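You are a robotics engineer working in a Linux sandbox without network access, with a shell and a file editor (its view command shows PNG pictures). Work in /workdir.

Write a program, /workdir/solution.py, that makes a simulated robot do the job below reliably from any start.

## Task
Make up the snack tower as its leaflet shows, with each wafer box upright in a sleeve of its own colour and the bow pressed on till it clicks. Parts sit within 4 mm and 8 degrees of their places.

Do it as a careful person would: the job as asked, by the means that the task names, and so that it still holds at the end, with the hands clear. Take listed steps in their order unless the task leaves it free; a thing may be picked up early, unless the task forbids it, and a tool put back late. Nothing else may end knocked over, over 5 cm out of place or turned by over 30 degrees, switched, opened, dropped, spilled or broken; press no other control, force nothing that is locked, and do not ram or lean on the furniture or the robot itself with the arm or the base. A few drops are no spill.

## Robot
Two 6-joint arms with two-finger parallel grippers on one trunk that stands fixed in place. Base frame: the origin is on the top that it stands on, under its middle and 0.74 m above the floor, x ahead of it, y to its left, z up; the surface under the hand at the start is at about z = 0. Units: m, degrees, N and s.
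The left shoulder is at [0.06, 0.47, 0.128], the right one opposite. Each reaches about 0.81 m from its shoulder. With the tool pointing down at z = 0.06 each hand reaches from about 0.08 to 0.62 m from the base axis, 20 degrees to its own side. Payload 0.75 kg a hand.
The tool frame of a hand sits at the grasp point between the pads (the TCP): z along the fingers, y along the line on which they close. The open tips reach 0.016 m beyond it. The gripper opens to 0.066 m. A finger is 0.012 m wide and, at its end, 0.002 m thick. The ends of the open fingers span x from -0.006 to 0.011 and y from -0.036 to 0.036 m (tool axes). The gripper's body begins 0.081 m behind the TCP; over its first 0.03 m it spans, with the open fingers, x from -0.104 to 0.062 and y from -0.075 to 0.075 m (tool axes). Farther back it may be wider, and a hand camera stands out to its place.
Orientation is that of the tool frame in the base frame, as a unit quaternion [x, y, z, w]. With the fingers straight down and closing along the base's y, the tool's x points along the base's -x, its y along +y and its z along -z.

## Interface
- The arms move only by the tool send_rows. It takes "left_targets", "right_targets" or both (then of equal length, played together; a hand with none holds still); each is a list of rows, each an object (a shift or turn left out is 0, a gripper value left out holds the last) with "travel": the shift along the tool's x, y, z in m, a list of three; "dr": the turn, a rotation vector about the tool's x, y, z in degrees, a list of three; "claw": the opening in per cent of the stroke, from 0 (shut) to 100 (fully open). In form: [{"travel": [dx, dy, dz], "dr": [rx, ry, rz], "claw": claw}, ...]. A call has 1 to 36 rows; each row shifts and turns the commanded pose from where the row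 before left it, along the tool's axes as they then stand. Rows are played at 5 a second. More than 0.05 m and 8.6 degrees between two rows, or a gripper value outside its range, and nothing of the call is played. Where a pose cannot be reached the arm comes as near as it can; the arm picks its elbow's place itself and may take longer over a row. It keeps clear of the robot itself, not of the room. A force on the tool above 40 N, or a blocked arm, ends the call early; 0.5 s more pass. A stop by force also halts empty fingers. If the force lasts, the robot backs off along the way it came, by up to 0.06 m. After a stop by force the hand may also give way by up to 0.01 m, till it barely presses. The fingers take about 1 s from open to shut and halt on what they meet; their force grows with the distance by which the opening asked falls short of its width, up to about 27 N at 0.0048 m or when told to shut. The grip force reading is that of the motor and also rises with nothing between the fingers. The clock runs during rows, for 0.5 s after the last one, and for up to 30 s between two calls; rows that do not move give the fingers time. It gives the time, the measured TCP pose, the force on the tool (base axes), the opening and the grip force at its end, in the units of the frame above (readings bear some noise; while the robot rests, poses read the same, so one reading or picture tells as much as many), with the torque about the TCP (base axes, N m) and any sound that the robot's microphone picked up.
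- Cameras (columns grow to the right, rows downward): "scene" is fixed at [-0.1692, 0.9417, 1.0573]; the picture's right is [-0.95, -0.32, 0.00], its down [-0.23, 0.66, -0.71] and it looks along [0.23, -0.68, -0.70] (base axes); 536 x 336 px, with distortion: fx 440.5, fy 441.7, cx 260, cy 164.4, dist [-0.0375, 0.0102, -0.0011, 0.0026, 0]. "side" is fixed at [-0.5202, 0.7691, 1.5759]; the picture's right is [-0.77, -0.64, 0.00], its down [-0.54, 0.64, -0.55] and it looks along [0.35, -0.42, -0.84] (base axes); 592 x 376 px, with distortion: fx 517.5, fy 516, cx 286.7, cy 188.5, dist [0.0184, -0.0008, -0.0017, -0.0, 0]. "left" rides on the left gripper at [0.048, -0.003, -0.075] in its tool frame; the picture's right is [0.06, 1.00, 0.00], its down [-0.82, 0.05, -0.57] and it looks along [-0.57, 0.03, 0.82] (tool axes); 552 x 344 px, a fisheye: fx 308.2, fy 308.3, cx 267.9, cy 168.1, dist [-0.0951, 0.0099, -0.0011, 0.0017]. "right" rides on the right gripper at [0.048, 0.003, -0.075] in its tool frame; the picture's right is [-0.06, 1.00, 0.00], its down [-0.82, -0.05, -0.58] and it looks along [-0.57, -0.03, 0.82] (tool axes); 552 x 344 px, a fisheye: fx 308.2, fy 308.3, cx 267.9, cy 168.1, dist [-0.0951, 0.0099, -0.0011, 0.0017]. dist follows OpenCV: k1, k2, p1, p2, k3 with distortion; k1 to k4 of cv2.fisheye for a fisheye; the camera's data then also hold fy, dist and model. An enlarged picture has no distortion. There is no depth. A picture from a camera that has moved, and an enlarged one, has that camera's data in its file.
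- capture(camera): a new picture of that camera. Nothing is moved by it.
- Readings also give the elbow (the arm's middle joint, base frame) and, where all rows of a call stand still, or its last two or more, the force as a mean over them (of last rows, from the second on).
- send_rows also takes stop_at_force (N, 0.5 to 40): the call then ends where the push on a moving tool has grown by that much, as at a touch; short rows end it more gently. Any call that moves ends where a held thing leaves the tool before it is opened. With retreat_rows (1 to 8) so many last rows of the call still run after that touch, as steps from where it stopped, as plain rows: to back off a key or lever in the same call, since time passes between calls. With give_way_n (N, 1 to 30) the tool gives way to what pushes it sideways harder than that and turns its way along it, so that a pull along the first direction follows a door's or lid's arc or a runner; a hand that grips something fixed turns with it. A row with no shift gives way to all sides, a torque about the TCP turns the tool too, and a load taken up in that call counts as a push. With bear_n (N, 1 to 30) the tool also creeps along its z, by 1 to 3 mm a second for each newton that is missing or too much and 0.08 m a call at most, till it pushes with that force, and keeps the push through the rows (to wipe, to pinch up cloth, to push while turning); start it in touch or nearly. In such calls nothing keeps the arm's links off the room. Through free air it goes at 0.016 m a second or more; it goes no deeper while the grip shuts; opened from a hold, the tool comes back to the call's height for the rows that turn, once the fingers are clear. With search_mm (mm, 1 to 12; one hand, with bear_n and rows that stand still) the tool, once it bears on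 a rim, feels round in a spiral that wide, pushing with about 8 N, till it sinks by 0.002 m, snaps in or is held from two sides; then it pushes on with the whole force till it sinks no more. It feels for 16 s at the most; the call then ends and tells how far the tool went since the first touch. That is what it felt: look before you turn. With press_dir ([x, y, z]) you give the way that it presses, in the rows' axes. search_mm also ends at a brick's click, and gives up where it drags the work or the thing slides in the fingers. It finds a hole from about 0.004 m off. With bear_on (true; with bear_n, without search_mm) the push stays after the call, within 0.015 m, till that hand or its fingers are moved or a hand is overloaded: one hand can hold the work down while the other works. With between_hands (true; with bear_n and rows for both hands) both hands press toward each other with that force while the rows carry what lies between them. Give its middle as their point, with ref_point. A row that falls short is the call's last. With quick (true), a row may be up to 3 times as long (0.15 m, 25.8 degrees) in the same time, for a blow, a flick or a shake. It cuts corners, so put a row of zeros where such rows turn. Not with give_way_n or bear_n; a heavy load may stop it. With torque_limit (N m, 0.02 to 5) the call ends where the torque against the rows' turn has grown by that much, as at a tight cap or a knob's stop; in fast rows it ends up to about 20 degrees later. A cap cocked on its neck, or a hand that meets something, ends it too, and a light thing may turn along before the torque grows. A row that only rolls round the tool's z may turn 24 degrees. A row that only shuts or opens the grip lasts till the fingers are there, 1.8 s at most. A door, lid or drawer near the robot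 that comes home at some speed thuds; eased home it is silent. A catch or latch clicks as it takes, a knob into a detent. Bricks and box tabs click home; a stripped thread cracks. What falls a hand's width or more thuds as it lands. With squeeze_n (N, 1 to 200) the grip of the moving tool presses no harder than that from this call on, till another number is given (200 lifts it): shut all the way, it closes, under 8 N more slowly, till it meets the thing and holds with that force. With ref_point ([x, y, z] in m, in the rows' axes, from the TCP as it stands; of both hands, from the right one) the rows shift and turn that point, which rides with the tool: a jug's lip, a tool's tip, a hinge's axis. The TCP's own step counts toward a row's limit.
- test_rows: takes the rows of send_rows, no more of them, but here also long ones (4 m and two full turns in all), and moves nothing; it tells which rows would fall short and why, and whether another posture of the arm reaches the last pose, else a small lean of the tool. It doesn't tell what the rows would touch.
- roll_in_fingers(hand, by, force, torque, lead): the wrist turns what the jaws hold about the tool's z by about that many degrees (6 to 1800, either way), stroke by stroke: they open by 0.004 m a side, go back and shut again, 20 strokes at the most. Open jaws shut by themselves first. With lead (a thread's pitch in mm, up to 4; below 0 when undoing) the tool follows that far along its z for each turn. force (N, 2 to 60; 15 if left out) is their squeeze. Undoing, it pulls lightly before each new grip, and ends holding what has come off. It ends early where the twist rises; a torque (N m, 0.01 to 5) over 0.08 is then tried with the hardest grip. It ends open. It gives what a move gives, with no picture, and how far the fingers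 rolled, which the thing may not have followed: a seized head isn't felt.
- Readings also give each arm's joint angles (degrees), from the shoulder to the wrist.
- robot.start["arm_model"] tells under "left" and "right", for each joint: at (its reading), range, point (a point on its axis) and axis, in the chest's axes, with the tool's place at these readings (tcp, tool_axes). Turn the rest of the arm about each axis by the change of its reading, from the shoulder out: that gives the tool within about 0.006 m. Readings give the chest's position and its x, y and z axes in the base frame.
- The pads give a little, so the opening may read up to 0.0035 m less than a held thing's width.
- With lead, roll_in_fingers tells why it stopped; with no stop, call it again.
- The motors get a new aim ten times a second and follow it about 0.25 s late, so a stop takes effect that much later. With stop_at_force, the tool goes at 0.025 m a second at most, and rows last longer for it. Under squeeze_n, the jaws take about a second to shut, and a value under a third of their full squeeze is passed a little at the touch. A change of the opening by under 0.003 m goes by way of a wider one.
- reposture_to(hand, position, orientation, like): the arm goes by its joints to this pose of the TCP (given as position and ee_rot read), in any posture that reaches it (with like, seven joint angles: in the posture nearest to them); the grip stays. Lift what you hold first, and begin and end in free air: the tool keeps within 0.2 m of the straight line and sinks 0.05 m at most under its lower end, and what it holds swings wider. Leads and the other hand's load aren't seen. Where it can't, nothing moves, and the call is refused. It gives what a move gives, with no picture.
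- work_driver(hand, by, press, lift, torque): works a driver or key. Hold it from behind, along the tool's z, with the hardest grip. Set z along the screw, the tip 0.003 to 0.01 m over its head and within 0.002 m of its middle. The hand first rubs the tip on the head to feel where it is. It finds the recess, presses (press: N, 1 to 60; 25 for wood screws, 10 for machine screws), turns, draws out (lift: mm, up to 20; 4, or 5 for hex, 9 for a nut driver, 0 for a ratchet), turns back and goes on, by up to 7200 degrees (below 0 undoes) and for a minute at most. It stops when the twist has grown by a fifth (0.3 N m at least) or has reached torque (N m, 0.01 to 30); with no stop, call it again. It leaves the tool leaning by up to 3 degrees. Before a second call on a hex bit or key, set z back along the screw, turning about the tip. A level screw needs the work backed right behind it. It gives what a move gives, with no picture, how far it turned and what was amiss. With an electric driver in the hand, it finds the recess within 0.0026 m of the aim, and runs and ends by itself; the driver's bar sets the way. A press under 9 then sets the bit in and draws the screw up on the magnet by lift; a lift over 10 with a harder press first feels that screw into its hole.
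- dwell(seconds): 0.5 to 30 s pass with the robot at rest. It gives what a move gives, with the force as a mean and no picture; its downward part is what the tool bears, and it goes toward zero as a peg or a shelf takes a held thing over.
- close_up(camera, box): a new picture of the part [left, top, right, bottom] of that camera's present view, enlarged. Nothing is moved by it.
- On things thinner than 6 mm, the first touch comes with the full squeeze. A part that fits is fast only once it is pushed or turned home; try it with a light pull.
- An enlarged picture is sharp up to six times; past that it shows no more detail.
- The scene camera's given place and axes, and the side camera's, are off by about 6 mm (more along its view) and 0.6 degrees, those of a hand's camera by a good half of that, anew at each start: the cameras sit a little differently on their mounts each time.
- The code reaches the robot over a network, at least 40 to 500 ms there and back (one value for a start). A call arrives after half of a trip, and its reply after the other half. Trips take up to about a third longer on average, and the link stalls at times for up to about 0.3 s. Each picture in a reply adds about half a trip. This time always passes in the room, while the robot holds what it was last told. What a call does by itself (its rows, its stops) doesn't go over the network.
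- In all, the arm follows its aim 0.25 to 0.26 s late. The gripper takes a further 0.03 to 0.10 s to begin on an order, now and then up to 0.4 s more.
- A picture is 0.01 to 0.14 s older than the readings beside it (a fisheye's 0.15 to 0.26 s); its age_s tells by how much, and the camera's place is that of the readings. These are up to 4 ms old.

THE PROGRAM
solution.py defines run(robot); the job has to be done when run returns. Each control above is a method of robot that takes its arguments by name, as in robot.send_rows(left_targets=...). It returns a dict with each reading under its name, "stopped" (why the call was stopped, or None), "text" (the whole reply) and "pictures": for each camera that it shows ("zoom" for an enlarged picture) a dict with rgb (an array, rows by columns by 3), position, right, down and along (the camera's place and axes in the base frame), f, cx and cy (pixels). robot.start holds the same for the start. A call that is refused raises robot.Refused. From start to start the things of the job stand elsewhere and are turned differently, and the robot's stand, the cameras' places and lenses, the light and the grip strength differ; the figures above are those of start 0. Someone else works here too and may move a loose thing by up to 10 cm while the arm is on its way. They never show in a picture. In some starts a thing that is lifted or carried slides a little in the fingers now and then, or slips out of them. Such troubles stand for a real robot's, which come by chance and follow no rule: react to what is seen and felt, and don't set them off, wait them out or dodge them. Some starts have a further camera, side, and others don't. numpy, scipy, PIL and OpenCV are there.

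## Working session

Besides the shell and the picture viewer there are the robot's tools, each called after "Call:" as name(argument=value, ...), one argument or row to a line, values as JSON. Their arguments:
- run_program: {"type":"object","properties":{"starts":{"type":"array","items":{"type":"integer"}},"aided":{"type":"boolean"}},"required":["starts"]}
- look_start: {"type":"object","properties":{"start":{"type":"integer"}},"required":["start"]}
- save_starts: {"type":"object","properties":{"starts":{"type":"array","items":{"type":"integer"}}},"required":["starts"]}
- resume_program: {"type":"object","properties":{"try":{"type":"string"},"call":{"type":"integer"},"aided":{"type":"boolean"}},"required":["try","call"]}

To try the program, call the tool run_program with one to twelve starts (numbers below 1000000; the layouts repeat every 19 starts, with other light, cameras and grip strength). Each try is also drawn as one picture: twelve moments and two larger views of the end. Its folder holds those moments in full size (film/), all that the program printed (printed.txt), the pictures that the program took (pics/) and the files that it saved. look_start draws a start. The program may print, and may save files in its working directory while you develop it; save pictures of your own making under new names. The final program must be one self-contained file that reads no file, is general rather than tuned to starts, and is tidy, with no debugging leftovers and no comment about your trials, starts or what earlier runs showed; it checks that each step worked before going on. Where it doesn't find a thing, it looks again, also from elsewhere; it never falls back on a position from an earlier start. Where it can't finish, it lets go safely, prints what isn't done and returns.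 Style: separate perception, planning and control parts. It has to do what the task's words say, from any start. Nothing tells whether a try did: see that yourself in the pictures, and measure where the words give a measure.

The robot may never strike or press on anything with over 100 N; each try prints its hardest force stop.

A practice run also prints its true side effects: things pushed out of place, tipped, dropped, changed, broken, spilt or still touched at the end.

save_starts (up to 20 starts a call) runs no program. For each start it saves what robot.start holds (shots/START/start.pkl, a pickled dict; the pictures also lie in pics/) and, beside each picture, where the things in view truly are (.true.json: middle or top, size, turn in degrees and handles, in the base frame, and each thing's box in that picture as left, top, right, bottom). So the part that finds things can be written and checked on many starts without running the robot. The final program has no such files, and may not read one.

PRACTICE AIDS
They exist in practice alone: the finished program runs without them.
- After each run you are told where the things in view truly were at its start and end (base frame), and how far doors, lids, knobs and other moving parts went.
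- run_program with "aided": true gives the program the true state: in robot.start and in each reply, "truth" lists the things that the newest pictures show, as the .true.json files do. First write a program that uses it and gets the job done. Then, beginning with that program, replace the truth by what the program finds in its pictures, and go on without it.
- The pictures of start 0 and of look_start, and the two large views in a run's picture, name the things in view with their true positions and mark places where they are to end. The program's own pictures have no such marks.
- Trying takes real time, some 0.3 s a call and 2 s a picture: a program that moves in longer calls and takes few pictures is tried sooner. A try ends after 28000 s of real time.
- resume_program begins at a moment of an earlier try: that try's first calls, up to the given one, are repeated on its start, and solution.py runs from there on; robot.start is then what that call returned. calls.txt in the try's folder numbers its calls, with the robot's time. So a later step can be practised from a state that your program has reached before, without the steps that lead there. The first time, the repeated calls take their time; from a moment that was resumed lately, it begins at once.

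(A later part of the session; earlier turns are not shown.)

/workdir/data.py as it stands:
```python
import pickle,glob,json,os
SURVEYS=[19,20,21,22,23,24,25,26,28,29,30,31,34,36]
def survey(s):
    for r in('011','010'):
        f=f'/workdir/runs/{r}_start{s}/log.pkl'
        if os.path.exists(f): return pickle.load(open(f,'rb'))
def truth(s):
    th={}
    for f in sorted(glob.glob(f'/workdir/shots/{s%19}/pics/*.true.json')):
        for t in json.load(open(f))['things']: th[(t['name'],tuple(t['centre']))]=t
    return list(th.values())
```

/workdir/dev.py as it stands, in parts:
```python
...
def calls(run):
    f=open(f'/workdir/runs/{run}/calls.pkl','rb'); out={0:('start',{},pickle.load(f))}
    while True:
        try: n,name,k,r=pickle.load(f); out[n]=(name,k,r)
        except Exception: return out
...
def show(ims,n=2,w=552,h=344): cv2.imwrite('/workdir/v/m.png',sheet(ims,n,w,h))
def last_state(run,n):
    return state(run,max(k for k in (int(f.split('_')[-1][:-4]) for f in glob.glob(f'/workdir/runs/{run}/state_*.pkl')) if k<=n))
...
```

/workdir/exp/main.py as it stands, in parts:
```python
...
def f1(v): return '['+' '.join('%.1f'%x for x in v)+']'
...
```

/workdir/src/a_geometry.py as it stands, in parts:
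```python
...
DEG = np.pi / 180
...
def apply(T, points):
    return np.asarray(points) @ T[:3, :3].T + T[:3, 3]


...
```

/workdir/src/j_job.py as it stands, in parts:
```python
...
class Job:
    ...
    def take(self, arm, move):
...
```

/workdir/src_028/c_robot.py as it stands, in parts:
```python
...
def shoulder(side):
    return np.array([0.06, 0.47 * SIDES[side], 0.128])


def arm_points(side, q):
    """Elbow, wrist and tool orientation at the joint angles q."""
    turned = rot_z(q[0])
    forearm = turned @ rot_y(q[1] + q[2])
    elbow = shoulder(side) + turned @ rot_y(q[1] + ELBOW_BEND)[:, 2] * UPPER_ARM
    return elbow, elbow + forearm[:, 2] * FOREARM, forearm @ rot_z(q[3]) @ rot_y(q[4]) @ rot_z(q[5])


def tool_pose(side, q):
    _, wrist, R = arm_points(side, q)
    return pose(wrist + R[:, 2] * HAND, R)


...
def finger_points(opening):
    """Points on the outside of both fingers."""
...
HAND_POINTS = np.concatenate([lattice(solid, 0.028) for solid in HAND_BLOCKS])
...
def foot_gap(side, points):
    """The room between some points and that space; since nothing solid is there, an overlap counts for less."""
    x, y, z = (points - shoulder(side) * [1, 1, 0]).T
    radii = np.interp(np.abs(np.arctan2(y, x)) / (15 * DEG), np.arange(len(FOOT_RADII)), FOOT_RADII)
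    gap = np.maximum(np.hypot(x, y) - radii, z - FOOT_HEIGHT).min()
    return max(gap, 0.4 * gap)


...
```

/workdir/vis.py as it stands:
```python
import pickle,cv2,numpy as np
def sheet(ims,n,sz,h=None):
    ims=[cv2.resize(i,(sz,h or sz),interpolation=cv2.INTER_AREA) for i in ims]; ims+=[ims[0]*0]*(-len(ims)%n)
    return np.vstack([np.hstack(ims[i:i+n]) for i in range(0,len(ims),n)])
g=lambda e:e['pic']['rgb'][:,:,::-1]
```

View /workdir/v/m.png

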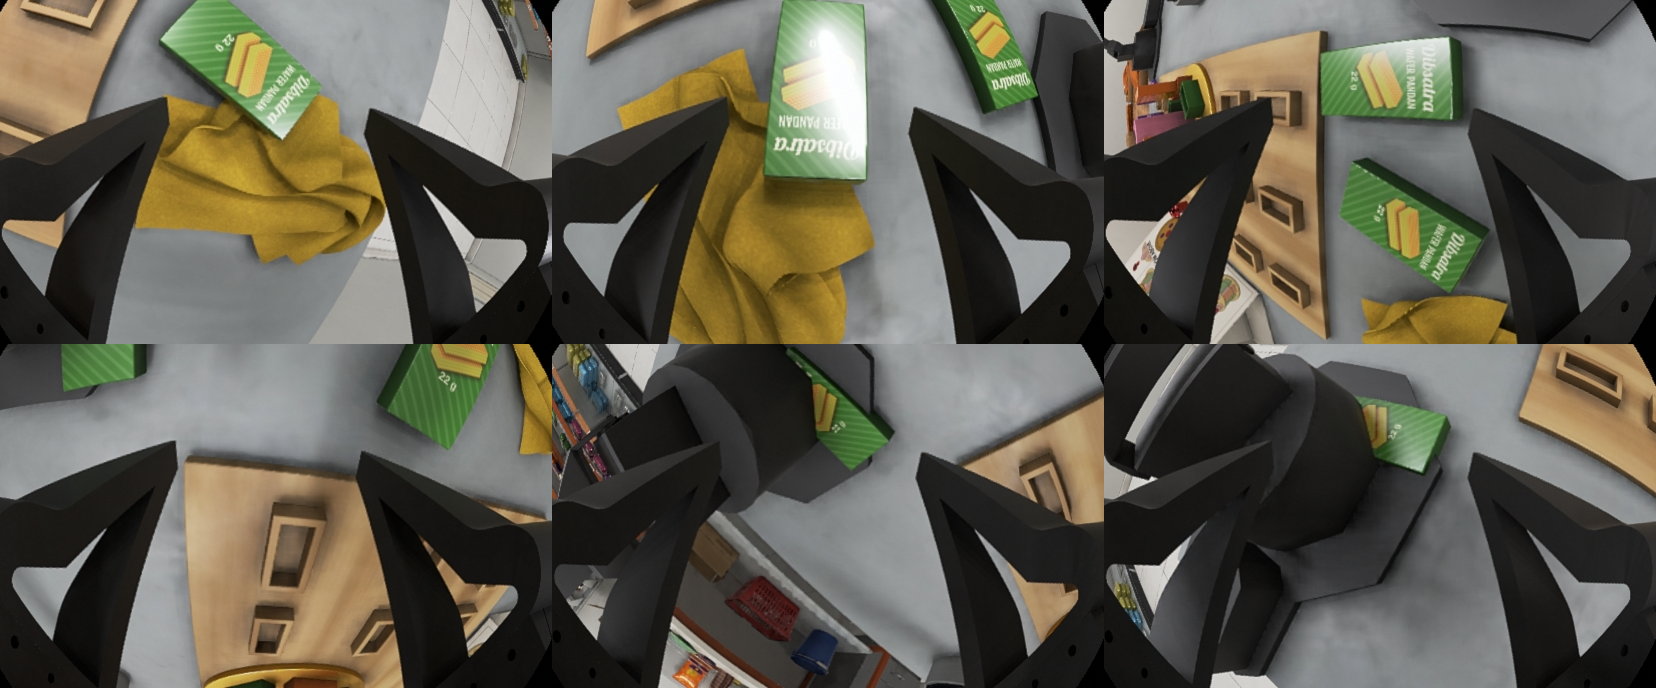

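```bash
cd /workdir; f(){ awk -v a=$2 -v b=$3 '{n=substr($1,2)+0} n>=a&&n<=b' runs/030_start$1/log.txt | cut -c1-${4:-260}; }; echo 115; f 115 125 175 ; echo ...; f 115 420 560 | grep -v take_stock; echo 127; f 127 175 215; echo ...; f 127 345 385; echo ...; f 127 450 480
```

```text
115
#126 t320 c63 find_held q0.89 n34 [-0.1 0.0 0.2 -0.0 0.5 0.2] from [1.4 0.0 0.6 0.0 0.0 0.0]
#128 t328 c63 find_held q0.87 n34 [-0.2 0.1 0.4 -0.0 0.4 0.2] from [-0.1 0.0 0.2 -0.0 0.5 0.2]
#133 t335 c63 lower left -2.2 n4 F[-1.0 0.7 10.1] op43.0 end [-0.2 0.9]
#140 t351 c67 confirm gr[81.2 257.2 14.2]L True q0.36 n143 [-1.4 -1.0 -6.0 -0.8 0.0 -1.7]
#140 t351 c67 print_balance -0.81
#140 t351 c68 next_move ==== left gr[79.8 256.2 14.5]L w44 lean-55 cost5.8 -> [115.1 315.7 47.5] ground
#144 t360 c69 confirm gr[79.8 256.2 14.5]L True q0.61 n41 [0.4 -1.9 -1.6 -2.3 -5.8 2.1]
#147 t365 c69 lower left 7.8 n2 F[-4.4 1.9 10.6] op60.2 end [-1.7 -0.1]
#148 t367 c69 PRINT Trying again: the fingers were held up above the green box. 
#148 t367 c69 next_move ==== left gr[80.2 254.3 17.9]L w44 lean-55 cost6.0 -> [115.1 315.7 47.5] ground
#152 t372 c70 confirm gr[80.2 254.3 17.9]L True q0.64 n78 [-1.1 -1.6 -8.1 -3.2 6.4 -2.7]
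#155 t376 c70 lower left 9.0 n2 F[-4.6 9.4 25.2] op60.0 end [0.8 -0.8]
#156 t379 c70 PRINT Trying again: the fingers were held up above the green box. 
#156 t379 c71 next_move ==== left gr[79.1 252.6 16.8]L w44 lean-65 cost6.7 -> [115.1 315.7 47.5] ground
#160 t384 c72 confirm gr[79.1 252.6 16.8]L True q0.50 n51 [0.9 0.7 -4.5 -2.2 -3.0 1.1]
#163 t389 c72 lower left 21.4 n2 F[1.5 0.9 3.1] op60.1 end [0.3 2.1]
#164 t391 c72 PRINT Trying again: the fingers were held up above the green box. 
...
#421 t905 c140 lower left -0.5 n19 F[5.6 -6.3 7.8] op15.4 rim26 12:0.8 7:3.5 7:1.6 8:0.7 4:0.7 -0:0.6 -4:0.5 -6:0.7 -8:0.8 -9:1.1 -14:0.9 -15:1.5 -17:1.7 -20:1.8 -22:1.5 -25:1.7 -26:2.2 -26:2.4 -26:3.2 -26:3.6
#422 t905 c140 find_held q0.68 n13 [-1.3 -0.2 -2.1 0.0 -0.3 -0.0] from [-1.8 0.1 -1.7 0.1 0.3 0.1]
#425 t910 c140 sight_host q0.69 n236 [0.6 -0.1 0.2 -0.3 -0.0 -0.1]
#425 t910 c140 check_seated q0.80 n32 miss [0.5 -0.0 -1.8] 
#425 t910 c141 next_move ==== left gr[225.9 377.6 8.6]L w44 lean-65 cost4.2 -> [305.4 343.7 47.5] ground
#429 t920 c142 confirm gr[225.9 377.6 8.6]L False q0.09 n35 [-10.3 46.9 -0.7 -0.7 2.8 20.4]
#429 t920 c142 PRINT Trying again: the green box does not show where it was. 
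#470 t1016 c158 review_tower q0.49 n2402 0.84 0.97 0.81 0.98
#470 t1016 c162 confirm tu[112.0 -317.7 38.0] True q0.66 n196 [-0.1 1.9 -0.2 0.1 -0.1 -0.0]
#470 t1016 c166 confirm gr[225.9 377.6 8.6]L True q0.46 n196 [-11.8 61.2 -6.4 1.0 0.5 0.5]
#470 t1016 c166 confirm or[135.4 335.3 8.0]L True q0.53 n162 [3.2 -7.0 1.0 -1.0 1.5 0.4]
#470 t1016 c167 next_move ==== left gr[214.1 438.7 9.5]L w44 lean-55 cost4.6 -> [275.5 384.4 47.4] ground
#474 t1035 c168 confirm gr[214.1 438.7 9.5]L True q0.83 n54 [0.1 -2.4 -2.7 -0.8 -0.1 -0.1]
#478 t1041 c168 lower left 0.2 n3 F[2.0 -2.0 7.8] op60.2 end [-0.2 -2.3]
#480 t1044 c168 settle [0.1 -2.2 -0.2]
#481 t1047 c168 set_fingers 0.0 -> 43.3 F10.0
#483 t1049 c168 find_held q0.64 n30 [-2.0 0.1 2.0 -0.3 -3.6 0.2] from [-0.6 0.0 -0.5 0.0 -0.0 0.0]
#485 t1056 c169 find_held q0.26 n32 [-3.7 0.1 3.4 -0.3 -3.9 0.1] from [-2.0 0.1 2.0 -0.3 -3.6 0.2]
#489 t1062 c170 lower left -1.1 n3 F[0.6 1.2 4.2] op42.9 end [-0.9 0.6]
#491 t1066 c170 next_move ==== left gr[275.5 384.4 47.4] w16 lean11 cost1.8 -> [243.8 -91.6 65.8] seat
#495 t1076 c171 confirm gr[275.5 384.4 47.4] True q0.58 n63 [-1.6 3.2 -1.1 0.4 -1.0 0.8]
#499 t1082 c171 lower left 0.2 n3 F[-0.2 1.1 4.2] op31.5 end [-1.1 -0.7]
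#500 t1085 c171 set_fingers 0.0 -> 0.2 F7.3
#502 t1089 c171 PRINT Trying again: the fingers did not close on the green box. 
#543 t1178 c185 review_tower q0.49 n2678 0.82 0.97 0.81 0.97
#543 t1178 c189 confirm tu[69.0 -165.7 38.0] True q0.70 n196 [-0.5 3.6 -1.4 0.4 0.2 0.2]
#543 t1178 c193 confirm or[138.6 328.3 8.8]L True q0.64 n225 [0.2 3.3 -0.1 0.8 -1.1 0.1]
#543 t1178 c194 confirm gr[273.9 387.6 47.5] False q0.26 n340 [2.9 -2.1 0.9 -0.0 0.2 -2.3]
#543 t1178 c196 next_move ==== left or[138.8 331.6 8.2]L w44 lean-65 cost5.2 -> [122.2 6.4 47.6] ground
#547 t1198 c197 confirm or[138.8 331.6 8.2]L True q0.65 n38 [0.4 -1.6 -1.4 -0.5 -1.0 -0.4]
#551 t1204 c197 lower left -0.1 n3 F[1.4 -2.6 8.2] op59.7 end [-0.4 0.6]
#552 t1207 c197 set_fingers 0.0 -> 43.0 F9.6
#554 t1209 c197 find_held q0.83 n25 [-0.5 0.1 -0.6 -0.5 0.6 1.0] from [-1.0 0.0 -0.8 0.0 -0.3 0.0]
#556 t1216 c198 find_held q0.82 n25 [-0.7 -0.0 -0.3 -0.5 0.6 1.0] from [-0.5 0.1 -0.6 -0.5 0.6 1.0]
127
#175 t406 c100 sight_host q0.79 n131 [0.2 -0.2 0.3 0.0 -0.5 -0.0]
#175 t406 c100 check_seated q0.75 n34 miss [-0.6 -1.0 -1.6] 
#175 t406 c100 next_move ==== left or[205.5 332.4 47.5] w16 lean4 cost0.9 -> [217.3 38.6 65.0] seat
#179 t414 c101 confirm or[205.5 332.4 47.5] True q0.83 n62 [1.1 2.5 -2.0 0.1 -0.3 0.0]
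#183 t419 c101 lower left -0.3 n3 F[-0.3 0.3 4.2] op31.6 end [0.3 0.2]
#184 t421 c101 set_fingers 0.0 -> 15.4 F9.9
#186 t423 c101 find_held q0.79 n50 [-1.5 0.1 -1.2 -0.4 -0.0 -0.1] from [-0.6 0.0 -0.8 0.0 -0.5 0.0]
#188 t430 c102 sight_host q0.65 n330 [-2.2 -0.9 -2.1 -0.2 -0.1 -0.2]
#188 t430 c102 find_held q0.79 n49 [-1.4 0.0 -1.3 -0.4 -0.3 -0.1] from [-1.5 0.1 -1.2 -0.4 -0.0 -0.1]
#190 t432 c102 sight_host q0.60 n176 [0.5 0.4 1.4 -0.0 -0.0 0.3]
#190 t432 c103 find_held q0.63 n19 [-1.4 0.0 0.6 -0.4 -1.2 -0.2] from [-1.4 0.0 -1.3 -0.4 -0.3 -0.1]
#191 t434 c103 settle [2.4 0.6 -1.0]
#206 t451 c103 lower left -0.7 n15 F[0.6 0.1 13.3] op15.5 rim26 13:2.4 9:1.8 6:0.8 4:0.7 1:0.6 -1:0.4 -5:0.4 -8:0.3 -11:0.0 -14:0.5 -16:0.4 -19:0.2 -22:0.3 -25:0.3 -26:0.9 -26:1.9
#207 t451 c103 find_held q0.51 n14 [-1.2 -0.2 0.1 -0.4 -1.7 -0.2] from [-1.4 0.0 0.6 -0.4 -1.2 -0.2]
#210 t456 c103 sight_host q0.62 n195 [-0.4 -0.4 0.0 -0.0 -0.1 0.1]
#210 t456 c103 PRINT Trying again: the orange box does not sit in its place. 
...
#348 t722 c148 lower left -1.0 n17 F[6.3 -10.0 5.1] op15.3 rim26 12:1.5 11:1.1 12:1.0 7:0.7 1:0.4 -2:0.8 -5:0.9 -9:1.5 -12:1.3 -13:1.2 -17:1.1 -18:1.2 -20:1.1 -23:1.1 -26:1.0 -26:1.0 -26:1.1 -27:1.8
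#349 t722 c149 find_held q0.64 n14 [-1.8 -0.2 -2.2 -0.8 -1.4 -0.2] from [-2.0 -0.0 -2.2 -0.8 -0.7 -0.1]
#352 t726 c149 sight_host q0.66 n199 [-0.2 -0.4 0.4 -0.2 -0.2 -0.0]
#352 t726 c149 check_seated q0.87 n23 miss [0.9 -0.3 -1.4] 
#352 t726 c151 next_move ==== left or[139.7 369.6 47.5] w44 lean10 cost4.1 -> [230.0 375.8 47.5] ground
#356 t737 c152 confirm or[139.7 369.6 47.5] True q0.84 n62 [2.1 0.3 -3.8 0.1 -0.2 0.4]
#360 t742 c152 lower left 12.1 n3 F[-1.3 1.0 2.4] op53.2 end [-0.1 2.1]
#361 t744 c152 PRINT Trying again: the fingers were held up above the orange box. 
#361 t744 c153 next_move ==== left or[141.8 369.9 47.5] w44 lean-10 cost4.4 -> [230.0 375.8 47.5] ground
#365 t754 c153 confirm or[141.8 369.9 47.5] True q0.67 n62 [-0.5 -0.7 -2.5 -0.4 -0.2 -0.3]
#369 t759 c153 lower left 10.2 n3 F[0.5 0.5 3.3] op53.2 end [-0.2 0.5]
#370 t761 c154 PRINT Trying again: the fingers were held up above the orange box. 
#370 t761 c155 next_move ==== left or[141.3 369.2 47.5] w44 lean10 cost4.4 -> [230.0 375.8 47.5] ground
#374 t771 c156 confirm or[141.3 369.2 47.5] True q0.84 n62 [0.7 0.9 -4.1 0.1 -0.2 0.5]
#378 t776 c156 lower left 11.8 n3 F[-0.5 0.8 2.9] op53.2 end [-0.5 2.0]
#379 t779 c156 PRINT Trying again: the fingers were held up above the orange box. 
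...
#456 t974 c202 review_tower q0.44 n2854 0.92 0.98 0.88 0.98 0.83
#456 t974 c214 take_stock base [270.2 2.8 9.4] -120.9; or[139.9 370.6 47.5] tu[163.9 -370.7 38.0] tu[233.6 -423.7 38.0] tu[26.1 -303.3 38.0] tu[110.5 -257.2 47.0] up[332.4 -226.7 45.5] bo[513.1 221.9 23.0] missing [0, 0, 0, 0, 0] filled 011111000000
#456 t974 c214 next_move ==== left or[139.9 370.6 47.5] w44 lean-7 cost4.9 -> [269.0 -61.6 64.9] seat
#460 t996 c215 confirm or[139.9 370.6 47.5] True q0.68 n62 [1.3 -1.7 -2.6 -0.2 -0.1 -1.6]
#463 t1000 c215 lower left 18.7 n2 F[-1.8 0.3 2.6] op60.1 end [0.1 1.5]
#464 t1002 c215 PRINT Trying again: the fingers were held up above the orange box. 
```

```bash
cd /workdir; export OMP_NUM_THREADS=1; python3 - <<'EOF'
exec(open('/workdir/dev.py').read())
for run,ns in (('030_start127',[357,358,359,360,461,462,463]),('030_start115',[145,146,147,153,154,155,161,162,163])):
    C=calls(run)
    for n in ns:
        r=C[n][2]; print(run[9:],n,f1(np.array(r['left_position'])*1e3),f1(r['left_ft_force']),r['left_gripper_width'],[l for l in r['text'].split('\n') if 'short' in l or 'meet' in l][:1])
C=calls('030_start115'); D=calls('030_start127')
g=lambda C,k:C[k][2]['pictures'][C[k][1]['camera']]['rgb'][:,:,::-1]
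show([g(C,k) for k in (140,144,152,160,485,495)]+[g(D,k) for k in (210,356,460)],3)
EOF
awk '{n=substr($1,2)+0} n>=164&&n<=300' runs/030_start115/log.txt | grep -E "next_move|PRINT|lower left.*end" | cut -c1-200
```

```text
127 357 [145.7 366.1 114.8] [-0.6 0.5 3.7] 0.0532 []
127 358 [145.3 367.2 104.4] [0.6 0.2 3.6] 0.0532 []
127 359 [145.1 367.6 101.0] [-0.5 -0.1 3.5] 0.0532 ["left hand out of reach, approached as far as the arm can: row 1 (row 1: the arm would meet the robot's body; short by 0.006 m and 0.0 degrees)"]
127 360 [145.4 367.4 100.0] [-1.3 1.0 2.4] 0.0532 ["left hand out of reach, approached as far as the arm can: row 1 (row 1: the arm would meet the robot's body; short by 0.01 m and 0.0 degrees)"]
127 461 [143.4 376.8 110.4] [0.3 1.8 3.2] 0.0601 []
127 462 [143.4 377.1 103.3] [-1.7 0.1 3.4] 0.0601 []
127 463 [143.3 377.3 103.1] [-1.8 0.3 2.6] 0.0601 ["left hand out of reach, approached as far as the arm can: row 1 (row 1: the arm would meet the robot's body; short by 0.01 m and 0.0 degrees)"]
115 145 [47.1 263.1 46.1] [3.3 4.3 2.4] 0.0602 []
115 146 [46.3 262.5 36.5] [-0.4 0.0 4.1] 0.0602 []
115 147 [46.2 262.3 27.8] [-4.4 1.9 10.6] 0.0602 []
115 153 [62.8 262.8 46.7] [-4.4 -4.3 -3.5] 0.0602 []
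115 154 [64.3 262.3 35.8] [-1.5 -0.8 4.3] 0.0602 []
115 155 [63.8 261.8 28.7] [-4.6 9.4 25.2] 0.06 []
115 161 [50.1 265.0 47.1] [0.2 0.2 3.8] 0.0601 []
115 162 [50.1 265.5 42.7] [0.8 0.1 3.7] 0.0601 ["left hand out of reach, approached as far as the arm can: row 1 (row 1: the arm would meet the robot's body; short by 0.006 m and 0.0 degrees)"]
115 163 [50.1 265.7 42.3] [1.5 0.9 3.1] 0.0601 ["left hand out of reach, approached as far as the arm can: row 1 (row 1: the arm would meet the robot's body; short by 0.01 m and 0.0 degrees)"]
#164 t391 c72 PRINT Trying again: the fingers were held up above the green box. 
#210 t514 c104 next_move ==== left or[544.1 289.8 8.3]L w44 lean-90 cost3.5 -> [135.4 335.3 8.0] ground
#220 t539 c105 lower left -0.0 n4 F[1.0 -0.2 1.9] op60.0 end [-1.1 -1.4]
#234 t562 c107 lower left 2.5 n6 F[-2.2 1.1 4.1] op42.9 end [-0.4 0.7]
#241 t582 c113 next_move ==== left or[427.8 354.5 8.8]L w44 lean45 cost4.2 -> [495.6 361.9 47.5] ground
#249 t599 c114 lower left -0.2 n3 F[1.3 -0.2 2.4] op59.7 end [-0.7 1.8]
#261 t622 c115 lower left -2.5 n4 F[1.5 0.5 2.5] op43.4 end [0.0 -0.8]
#263 t626 c115 next_move ==== left or[495.6 361.9 47.5] w16 lean-4 cost0.9 -> [212.5 -35.2 64.5] seat
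#271 t641 c116 lower left -0.5 n3 F[1.8 -0.6 3.2] op31.8 end [-1.1 1.7]
```

View /workdir/v/m.png

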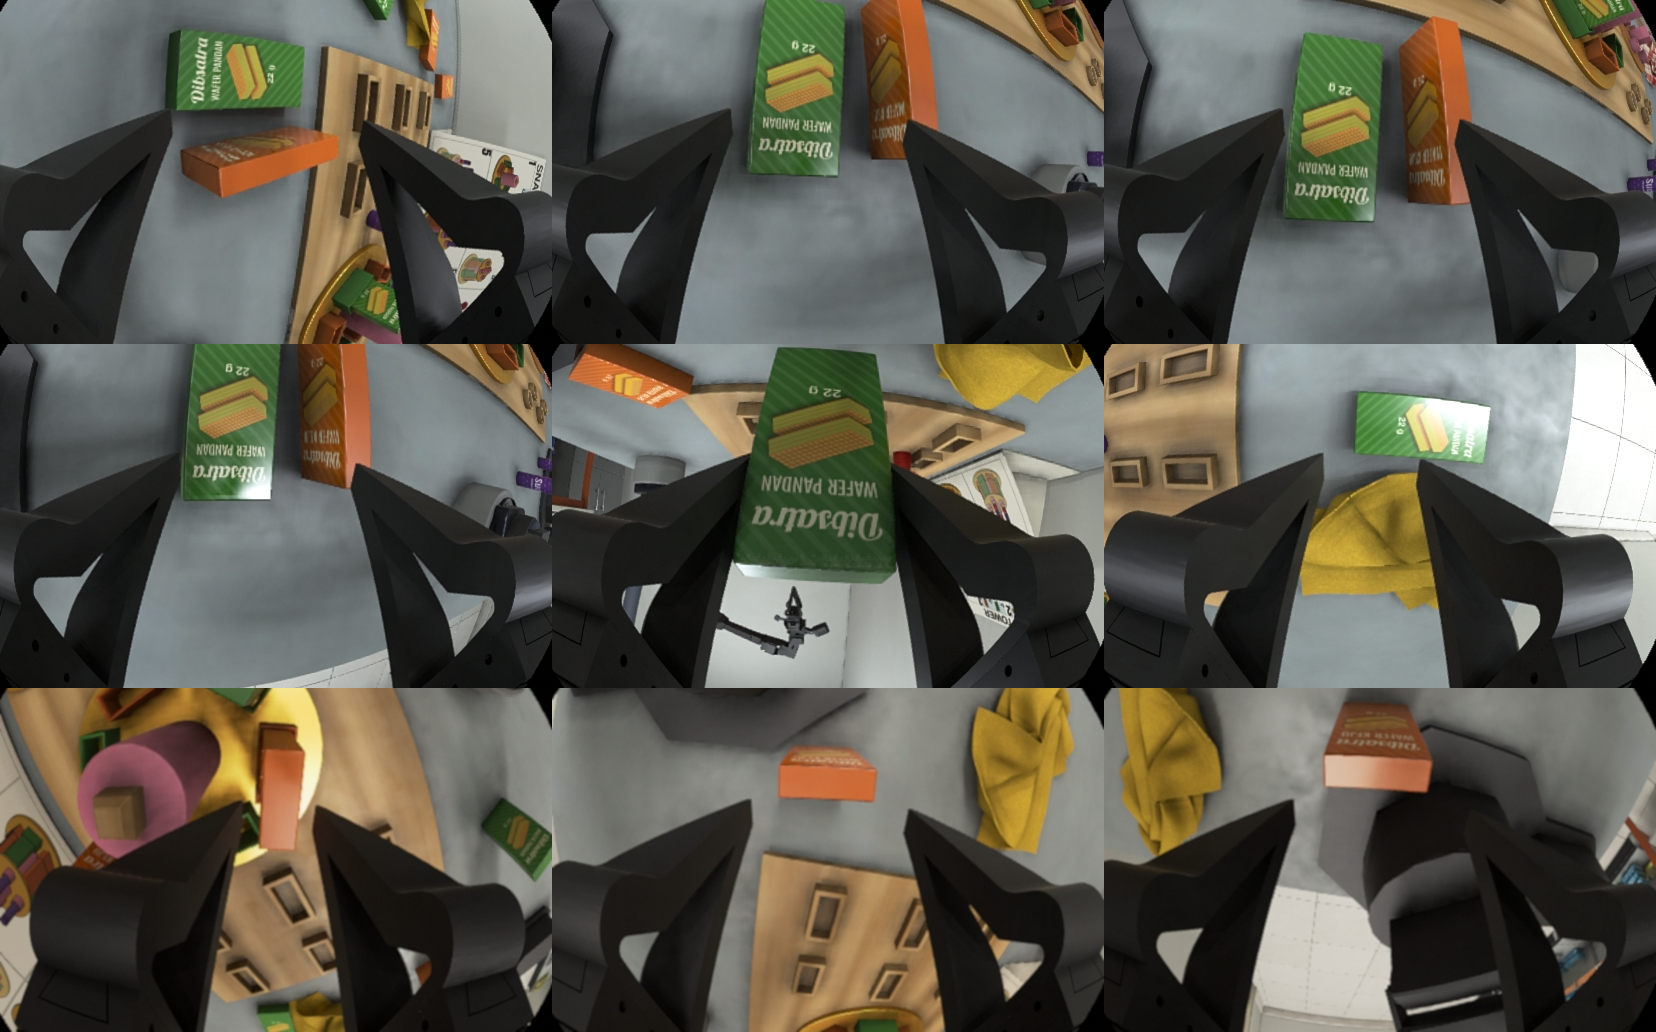

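```bash
cd /workdir; f(){ awk -v a=$2 -v b=$3 '{n=substr($1,2)+0} n>=a&&n<=b' runs/030_start$1/log.txt | cut -c1-${4:-260}; }; echo 125; f 125 190 275 ; echo 130; f 130 332 416;  f 130 572 600; echo 131; f 131 434 545; echo 120; f 120 364 440; echo 115; f 115 671 730
```

```text
125
#190 t335 c60 sight_host q0.61 n121 [-0.3 0.3 0.2 -0.3 0.1 0.0]
#190 t335 c60 check_seated q0.87 n33 miss [-0.4 -0.8 -0.6] 
#190 t335 c60 next_move ==== left or[428.7 62.5 56.5] w44 lean-14 cost2.1 -> [221.0 -79.0 65.2] seat
#194 t341 c61 confirm or[428.7 62.5 56.5] True q0.87 n32 [-2.0 -0.6 -1.1 -0.0 0.0 0.8]
#198 t346 c61 lower left 0.6 n3 F[2.1 -1.0 3.6] op60.2 end [-1.7 0.3]
#201 t350 c61 set_fingers 0.0 -> 43.1 F11.3
#203 t352 c61 find_held q0.82 n46 [-3.9 0.1 -4.2 0.0 0.2 0.4] from [-3.0 0.0 -4.1 0.0 -0.3 0.0]
#205 t356 c62 sight_host q0.63 n18 [0.3 -0.1 -0.1 0.1 0.0 -0.1] FAILED
#205 t356 c62 find_held q0.85 n46 [-4.0 0.1 -4.2 0.1 0.2 0.4] from [-3.9 0.1 -4.2 0.0 0.2 0.4]
#208 t363 c65 sight_host q0.64 n280 [0.0 -3.5 -0.4 0.1 0.2 0.2]
#210 t370 c68 sight_host q0.67 n244 [0.6 -2.1 -1.0 0.4 -0.0 -0.0]
#210 t370 c68 find_held q0.49 n64 [-4.4 -0.1 -7.8 0.6 -0.4 2.3] from [-4.0 0.1 -4.2 0.1 0.2 0.4]
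#210 t370 c68 PRINT Trying again: the left arm finds no free way. 
#217 t383 c69 lower left -0.2 n4 F[2.8 -3.5 10.1] op43.1 end [2.4 0.3]
#260 t464 c84 review_tower q0.49 n2848 0.96 0.95 0.78
#260 t464 c97 take_stock base [218.6 -16.5 9.4] -116.9; gr[175.9 361.4 18.9]L gr[191.1 425.4 10.6]L tu[155.6 -369.8 38.0] tu[312.6 -377.1 38.0] tu[227.5 -374.2 38.0] tu[83.0 -269.0 38.0] up[368.2 -258.2 45.5] bo[285.3 212.7 32.0] or[428.2 64.8 56.5] missing [0
#260 t464 c97 next_move ==== left or[428.2 64.8 56.5] w44 lean-7 cost2.4 -> [222.0 -80.9 64.8] seat
#264 t488 c98 confirm or[428.2 64.8 56.5] True q0.85 n48 [-1.3 -1.4 -1.6 -0.1 0.0 1.7]
#268 t493 c99 lower left -0.9 n3 F[1.5 -2.1 3.1] op59.8 end [-1.0 -1.2]
#271 t497 c99 set_fingers 0.0 -> 43.0 F11.1
#273 t498 c99 find_held q0.85 n48 [-0.4 0.1 0.4 -0.2 0.5 -0.1] from [-0.0 0.0 0.7 0.0 0.1 0.0]
#275 t503 c99 sight_host q0.61 n64 [-1.3 -0.1 -3.5 -0.2 0.1 1.8]
#275 t503 c99 find_held q0.86 n48 [-0.3 0.1 0.3 -0.2 0.5 -0.1] from [-0.4 0.1 0.4 -0.2 0.5 -0.1]
130
#332 t632 c83 sight_host q0.57 n135 [0.3 -0.2 -0.2 -0.7 -0.1 -0.1]
#332 t632 c83 check_seated q0.47 n42 miss [-0.3 -0.9 -0.1] 
#332 t632 c83 next_move ==== right up[368.3 -259.3 45.5] w28 lean0 cost0.6 -> [212.4 7.5 119.7] seat
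#337 t647 c85 confirm up[368.3 -259.3 45.5] True q0.60 n179 [-0.6 -1.5 -0.1 0.3 -0.2 -0.2]
#341 t653 c85 lower left 0.4 n3 F[0.6 0.2 3.2] op44.3 end [-0.8 -1.1]
#342 t655 c85 set_fingers 0.0 -> 27.6 F17.5
#344 t657 c85 find_held q0.51 n128 [-1.4 0.0 -1.6 0.2 -0.3 -0.0] from [-1.5 0.0 -1.3 0.0 0.0 0.0]
#346 t664 c87 find_held q0.27 n130 [-1.8 0.0 4.3 0.2 0.3 0.0] from [-1.4 0.0 -1.6 0.2 -0.3 -0.0]
#349 t674 c90 sight_host q0.64 n250 [-3.5 0.2 -0.5 0.1 0.1 -0.3]
#351 t682 c94 sight_host q0.42 n132 [-2.3 -0.2 -1.3 -0.8 -0.3 0.3]
#351 t682 c94 find_held q0.57 n448 [-2.8 -3.8 9.9 -1.1 0.7 0.3] from [-1.4 0.0 -1.6 0.2 -0.3 -0.0]
#369 t706 c94 lower left 0.9 n17 F[2.5 9.7 9.8] op27.6 rim17 15:0.9 5:5.8 6:4.4 7:2.1 7:0.3 6:1.8 4:1.3 2:0.7 1:0.6 -4:0.5 -8:0.6 -11:0.7 -13:0.7 -16:0.9 -16:0.8 -16:0.8 -16:0.7 -16:0.8
#370 t706 c95 find_held q0.50 n136 [-1.9 -0.2 9.9 -0.2 0.8 0.1] from [-1.4 0.0 -1.6 -1.1 0.7 0.3]
#374 t716 c95 PRINT Trying again: the upper tier does not sit in its place. 
#415 t821 c126 review_tower q0.06 n2822 0.15 0.56 0.20 -0.25 0.33 0.14
#415 t821 c138 take_stock base [210.5 6.8 8.5] -175.8; tu[116.8 -237.9 11.5]L tu[258.4 -446.3 38.0] tu[88.5 -355.2 38.0] tu[242.4 -391.1 38.0] bo[167.7 -139.6 32.0] missing [0, 0, 0, 0, 0] filled 111111100000
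#415 t821 c138 next_move ==== right bo[167.7 -139.6 32.0] w40 lean-8 cost0.5 -> [211.0 6.6 181.9] seat
#573 t1125 c171 sight_host q0.72 n39 [0.2 -0.6 0.0 0.1 -0.1 0.9]
#573 t1125 c171 check_seated q0.57 n40 miss [-0.6 -0.3 -1.6] 
#573 t1125 c175 next_move ==== right tu[88.5 -355.2 38.0] w22 lean45 cost4.0 -> [62.6 -275.6 37.9] ground
#577 t1137 c176 confirm tu[88.5 -355.2 38.0] True q0.60 n49 [0.9 0.5 -1.4 0.0 0.2 -0.0]
#581 t1142 c176 lower left 12.9 n3 F[-0.7 1.3 3.4] op38.0 end [0.6 -1.5]
#582 t1145 c176 PRINT Trying again: the fingers were held up above the tube. 
#582 t1145 c180 next_move ==== right tu[89.3 -354.7 38.0] w22 lean45 cost3.8 -> [62.6 -275.6 37.9] ground
#585 t1151 c180 confirm tu[89.3 -354.7 38.0] True q0.67 n48 [0.0 -0.4 -1.1 -0.1 -0.2 0.0]
#589 t1157 c180 lower left -1.1 n3 F[-0.7 1.9 3.0] op38.0 end [0.2 0.3]
#590 t1159 c180 set_fingers 0.0 -> 20.8 F16.7
#592 t1161 c181 find_held q0.57 n34 [1.1 -0.1 -1.6 0.1 -0.0 0.0] from [1.0 0.0 -0.9 0.0 -0.1 0.0]
#594 t1165 c181 find_held q0.56 n34 [0.6 -0.0 -0.8 0.0 -0.0 0.0] from [1.1 -0.1 -1.6 0.1 -0.0 0.0]
#599 t1172 c182 lower left -0.3 n4 F[-0.1 1.6 10.1] op20.8 end [0.1 1.3]
131
#434 t702 c104 sight_host q0.57 n143 [0.5 0.1 -0.1 -0.1 -0.0 -0.0]
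#434 t702 c104 check_seated q0.76 n34 miss [0.5 0.4 -0.6] 
#434 t702 c104 next_move ==== right up[361.9 -259.5 45.5] w28 lean0 cost0.5 -> [271.7 -34.8 119.6] seat
#438 t710 c105 confirm up[361.9 -259.5 45.5] True q0.70 n183 [-0.7 0.7 0.3 -0.0 0.2 0.0]
#442 t715 c105 lower left -0.8 n3 F[0.4 1.1 2.8] op44.3 end [-2.6 0.4]
#444 t718 c105 set_fingers 0.0 -> 27.0 F17.5
#446 t719 c106 find_held q0.63 n137 [0.4 0.0 21.1 -0.2 -0.1 0.2] from [0.3 0.0 -0.9 0.0 -0.0 0.0]
#447 t727 c107 STOP send_rows stopped in row 28 (right hand): the held thing left the tool; the commanded pose is now the measured one
#447 t727 c107 PRINT Trying again: the right arm stopped: stopped in row 28 (right hand): the held thing left the tool; the commanded pose is now the measured one. 
#463 t745 c108 lower left -7.6 n7 F[1.9 0.6 3.5] op0.2 end [-0.1 1.2]
#506 t842 c126 review_tower q0.41 n2962 0.60 0.54 0.91 0.84 0.96 0.67
#506 t842 c131 confirm tu[102.5 -171.8 12.1]L True q0.65 n170 [-0.4 1.1 -1.0 -0.0 0.1 -0.8]
#506 t842 c132 confirm bo[420.2 -73.8 32.0] False q0.31 n328 [-0.9 -1.9 -0.8 -0.2 -0.2 0.0]
#506 t842 c134 confirm up[361.3 -258.8 45.8] False q0.05 n1964 [-35.8 54.8 -0.2 0.2 -0.6 -14.0]
#506 t842 c141 take_stock base [271.7 -35.9 8.2] -90.6; tu[102.2 -170.8 12.0]L tu[322.1 -367.5 38.0] tu[173.5 -350.3 47.0] tu[217.3 -259.3 47.0] bo[419.4 -75.7 32.0] up[339.0 -155.1 88.2]L missing [0, 0, 0, 0, 0] filled 111111000000
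#506 t842 c141 next_move ==== right up[339.0 -155.1 88.2]L w28 lean-9 cost2.0 -> [272.2 -35.1 118.5] seat
#510 t865 c142 confirm up[339.0 -155.1 88.2]L True q0.78 n207 [0.2 -1.0 2.9 0.2 -0.1 0.1]
#514 t870 c142 lower left -0.6 n3 F[1.8 0.1 3.1] op43.5 end [0.2 -2.5]
#516 t872 c142 set_fingers 0.0 -> 27.3 F17.4
#518 t874 c143 find_held q0.67 n111 [-2.0 -0.1 -0.3 0.3 0.1 0.7] from [-1.2 0.0 0.1 0.0 -0.1 0.0]
#520 t881 c144 find_held q0.45 n111 [-1.9 -0.1 -0.4 0.2 -0.2 0.7] from [-2.0 -0.1 -0.3 0.3 0.1 0.7]
#523 t889 c146 sight_host q0.61 n240 [1.0 0.1 2.6 -0.0 0.2 0.3]
#525 t896 c149 sight_host q0.58 n152 [-0.1 0.2 0.5 -0.4 -0.5 0.5]
#525 t896 c149 find_held q0.55 n445 [-7.0 -0.2 0.1 -0.2 1.4 1.0] from [-1.9 -0.1 -0.4 0.2 -0.2 0.7]
#537 t908 c149 lower left 1.9 n10 F[3.0 8.5 12.2] op27.3 rim17 13:1.3 11:1.7 8:0.3 5:0.2 2:0.2 -1:1.3 -4:1.5 -7:1.3 -10:1.2 -14:0.9 -15:1.3
#538 t908 c150 find_held q0.44 n111 [-2.0 -0.2 -0.4 0.1 0.1 0.6] from [-1.9 -0.1 -0.4 -0.2 1.4 1.0]
#542 t916 c151 check_seated q0.57 n159 miss [0.3 1.9 -0.2] 
#542 t916 c151 next_move ==== right bo[419.4 -75.7 32.0] w40 lean0 cost0.5 -> [272.4 -38.8 181.1] seat
120
#364 t736 c88 sight_host q0.61 n146 [-0.1 -0.2 0.4 -0.5 -0.1 -0.0]
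#364 t736 c88 check_seated q0.85 n25 miss [1.1 -1.0 -0.6] 
#364 t736 c89 next_move ==== right up[371.5 -256.3 45.5] w28 lean0 cost0.6 -> [220.3 6.1 120.4] seat
#369 t751 c90 confirm up[371.5 -256.3 45.5] True q0.69 n194 [-1.7 -0.5 1.9 -0.0 -0.5 0.0]
#373 t758 c91 lower left 0.4 n3 F[0.7 0.2 1.5] op43.9 end [-1.3 -1.3]
#376 t762 c91 set_fingers 0.0 -> 27.5 F18.0
#378 t765 c91 find_held q0.66 n140 [0.2 0.0 0.0 -0.2 -0.1 -0.0] from [0.1 0.0 -0.3 0.0 0.0 0.0]
#380 t774 c92 find_held q0.55 n140 [0.1 0.0 -0.0 -0.1 -0.2 0.0] from [0.2 0.0 0.0 -0.2 -0.1 -0.0]
#383 t784 c95 sight_host q0.66 n203 [-3.1 -0.2 -0.8 0.6 0.1 -0.2]
#385 t792 c98 sight_host q0.50 n195 [-3.6 1.2 -4.4 -0.3 -0.0 0.3]
#385 t792 c99 find_held q0.52 n455 [0.4 -5.0 -0.8 -1.7 -0.3 0.3] from [0.1 0.0 -0.0 -0.1 -0.2 0.0]
#400 t814 c99 lower left 12.9 n12 F[2.8 13.9 9.5] op27.5 rim17 14:0.3 13:1.0 7:0.9 4:1.2 3:1.4 3:0.6 -0:0.4 -0:0.4 -2:1.3 -2:1.3 -2:1.2 -3:1.2 -4:1.5
#403 t818 c100 find_held q0.49 n142 [-0.0 -0.3 0.2 -0.3 -0.2 -0.0] from [0.1 0.0 -0.0 -1.7 -0.3 0.3]
#406 t827 c103 sight_host q0.62 n178 [-4.1 3.5 -0.2 -0.1 0.8 0.1]
#408 t835 c107 sight_host q0.52 n182 [-3.9 5.2 -3.7 -0.2 -0.1 0.4]
#408 t835 c108 find_held q0.59 n438 [1.1 0.6 -1.1 -0.0 0.3 0.8] from [-0.0 -0.3 0.2 -0.3 -0.2 -0.0]
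#419 t852 c108 lower left 14.3 n10 F[4.8 14.3 9.1] op27.5 rim17 14:1.8 11:3.3 9:1.1 4:0.8 3:0.4 1:0.6 -1:1.3 -2:1.4 -2:1.3 -2:1.2 -2:1.0
#422 t856 c109 find_held q0.55 n140 [0.0 -0.1 -0.1 0.5 0.3 0.3] from [-0.0 -0.3 0.2 -0.0 0.3 0.8]
#425 t864 c111 sight_host q0.60 n250 [-2.9 1.7 -0.5 -0.2 0.2 0.3]
#427 t870 c114 sight_host q0.66 n207 [-3.1 1.5 1.1 -0.1 0.9 -0.0]
#427 t870 c114 find_held q0.66 n446 [-0.3 -1.0 0.2 -0.3 0.8 0.6] from [0.0 -0.1 -0.1 0.5 0.3 0.3]
#440 t889 c114 lower left 2.1 n13 F[3.2 10.9 10.0] op27.5 rim17 15:1.2 11:2.2 7:1.9 6:0.2 2:0.7 -0:0.6 -1:0.8 -2:1.0 -3:1.1 -4:1.0 -9:1.0 -12:0.8 -14:0.9 -15:1.2
115
#671 t1423 c215 sight_host q0.68 n186 [0.1 -0.2 0.2 -0.7 0.3 0.1]
#671 t1423 c215 check_seated q0.80 n34 miss [-0.2 0.9 -1.4] 
#671 t1423 c215 next_move ==== right up[391.3 -346.4 45.5] w28 lean0 cost0.5 -> [278.0 -35.5 120.1] seat
#676 t1438 c217 confirm up[391.3 -346.4 45.5] True q0.69 n193 [-1.8 -1.1 0.3 -0.1 -0.4 0.2]
#680 t1444 c217 lower left 0.7 n3 F[0.7 0.1 4.2] op44.4 end [-0.6 0.8]
#681 t1446 c217 set_fingers 0.0 -> 27.3 F19.0
#683 t1448 c217 find_held q0.60 n137 [-0.7 0.0 -1.2 -0.3 -0.4 0.1] from [-0.7 0.0 -1.4 0.0 -0.2 0.0]
#685 t1457 c219 find_held q0.47 n137 [-0.8 -0.0 -1.3 -0.3 -0.4 0.2] from [-0.7 0.0 -1.2 -0.3 -0.4 0.1]
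#688 t1466 c221 sight_host q0.63 n231 [-2.3 -0.2 -1.4 0.3 0.1 -0.5]
#690 t1474 c224 sight_host q0.61 n151 [-0.3 -0.2 -0.3 0.2 -0.1 0.2]
#690 t1474 c225 find_held q0.66 n465 [-0.5 -7.2 -1.7 -2.1 -0.3 0.1] from [-0.8 -0.0 -1.3 -0.3 -0.4 0.2]
#702 t1490 c225 lower left 12.8 n10 F[6.7 13.1 8.8] op27.3 rim17 14:1.0 9:1.6 9:1.7 6:0.6 2:0.4 -0:0.9 -2:1.7 -2:1.7 -3:1.9 -4:1.9 -4:1.9
#705 t1494 c226 find_held q0.41 n137 [-1.0 -0.4 -1.2 -0.8 -0.1 -0.1] from [-0.8 -0.0 -1.3 -2.1 -0.3 0.1]
#708 t1503 c228 sight_host q0.55 n196 [-3.9 5.2 -1.9 0.3 0.2 -0.1]
#710 t1509 c230 sight_host q0.60 n154 [-0.3 5.8 0.3 0.1 -0.5 0.3]
#710 t1509 c231 find_held q0.63 n457 [0.4 -0.2 -0.9 -1.6 -0.2 0.5] from [-1.0 -0.4 -1.2 -0.8 -0.1 -0.1]
#725 t1529 c231 lower left 0.9 n14 F[4.0 9.9 9.2] op27.3 rim17 15:0.9 9:2.1 8:0.9 4:0.6 1:0.3 -2:0.4 -3:0.8 -4:1.4 -4:1.6 -6:1.7 -8:1.9 -12:1.7 -14:1.9 -16:1.8 -16:1.9
#726 t1529 c231 find_held q0.44 n138 [-0.9 -0.4 -1.3 -0.5 -0.2 0.3] from [-1.0 -0.4 -1.2 -1.6 -0.2 0.5]
#730 t1540 c232 check_seated q0.58 n190 miss [0.6 3.2 -0.0] 
#730 t1540 c232 next_move ==== left bo[378.1 148.5 32.0] w40 lean-24 cost0.9 -> [277.3 -40.2 182.9] seat
```

```bash
cd /workdir; export OMP_NUM_THREADS=1; awk '{n=substr($1,2)+0} n>=464&&n<=500' runs/030_start127/log.txt | cut -c1-200; python3 - <<'EOF'
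exec(open('/workdir/dev.py').read())
import re
for path in sorted(glob.glob('runs/02[789]_*')+glob.glob('runs/030_*')):
    run=path[5:]
    if not glob.glob(path+'/state_*'): continue
    C=calls(run); job=None
    for n,(name,k,r) in C.items():
        if name=='send_rows' and "robot's body" in r['text']:
            side='left' if 'left_targets' in k else 'right'; job=job or last_state(run,10000); a=job.arms[side]; a.take(r)
            def gaps(q):
                T=tool_pose(side,q); return foot_gap(side,apply(T,finger_points(a.opening))),foot_gap(side,apply(T,HAND_POINTS))
            e,w,R=arm_points(side,a.read); P=apply(tool_pose(side,a.read),HAND_POINTS); up=np.linspace(shoulder(side),e,12)
            print(run,n,side[0],len(k[side+'_targets']),'read',f1(np.array(gaps(a.read))*1e3),'true',f1(np.array(gaps(a.joints))*1e3),'q',f1(a.read/DEG),'hand-upper %.0f'%(cdist(P,up).min()*1e3),'op%.0f'%(a.opening*1e3),re.findall(r'row \d+: the arm would meet[^)]*',r['text'])[0][-40:])
EOF
```

```text
#464 t1002 c215 PRINT Trying again: the fingers were held up above the orange box. 
030_start115 162 l 2 read [9.3 -1.8] true [15.3 1.1] q [-125.7 -15.4 153.8 44.4 52.9 13.5] hand-upper 117 op60 s body; short by 0.006 m and 0.0 degrees
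030_start115 163 l 2 read [9.1 -1.8] true [15.1 0.9] q [-125.8 -15.2 153.8 44.4 52.9 13.4] hand-upper 117 op60 's body; short by 0.01 m and 0.0 degrees
030_start115 232 l 2 read [3.3 -1.6] true [9.7 -1.9] q [-59.6 -36.1 162.5 -2.0 41.4 -1.3] hand-upper 78 op43 s body; short by 0.004 m and 0.0 degrees
030_start115 233 l 2 read [3.2 -1.6] true [9.6 -1.9] q [-59.6 -36.1 162.5 -2.0 41.3 -1.3] hand-upper 78 op43 s body; short by 0.004 m and 0.0 degrees
030_start115 234 l 2 read [3.0 -1.6] true [9.4 -2.0] q [-59.6 -36.1 162.5 -2.0 41.3 -1.3] hand-upper 78 op43 s body; short by 0.004 m and 0.0 degrees
030_start127 359 l 2 read [-1.2 68.6] true [-0.6 71.6] q [-58.2 -31.8 145.0 5.4 77.5 21.6] hand-upper 95 op53 s body; short by 0.006 m and 0.0 degrees
030_start127 360 l 2 read [-1.6 67.6] true [-0.6 70.7] q [-58.2 -31.6 145.0 5.4 77.3 21.6] hand-upper 95 op53 's body; short by 0.01 m and 0.0 degrees
030_start127 368 l 2 read [-1.1 70.5] true [0.7 73.1] q [-57.3 -33.9 145.9 5.3 78.0 -156.3] hand-upper 73 op53 s body; short by 0.005 m and 0.0 degrees
030_start127 369 l 2 read [-1.0 69.5] true [1.0 72.1] q [-57.3 -33.7 146.0 5.3 77.7 -156.3] hand-upper 73 op53 's body; short by 0.01 m and 0.0 degrees
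030_start127 377 l 2 read [-1.7 67.5] true [-0.5 70.6] q [-58.1 -31.7 145.1 5.3 77.2 21.5] hand-upper 94 op53 s body; short by 0.007 m and 0.0 degrees
030_start127 378 l 2 read [-1.9 67.1] true [-0.6 70.1] q [-58.1 -31.6 145.2 5.3 77.1 21.5] hand-upper 94 op53 s body; short by 0.011 m and 0.0 degrees
030_start127 463 l 2 read [-1.2 71.7] true [-0.5 75.1] q [-55.4 -37.0 147.1 4.7 77.3 -153.4] hand-upper 72 op60 's body; short by 0.01 m and 0.0 degrees
030_start130 580 r 2 read [-1.1 48.8] true [-0.1 50.2] q [71.9 1.2 135.8 2.2 89.1 1.5] hand-upper 123 op38 s body; short by 0.004 m and 0.0 degrees
030_start130 581 r 2 read [-1.2 48.7] true [-0.2 49.8] q [71.9 1.3 135.9 2.2 89.0 1.5] hand-upper 123 op38 s body; short by 0.009 m and 0.0 degrees
```

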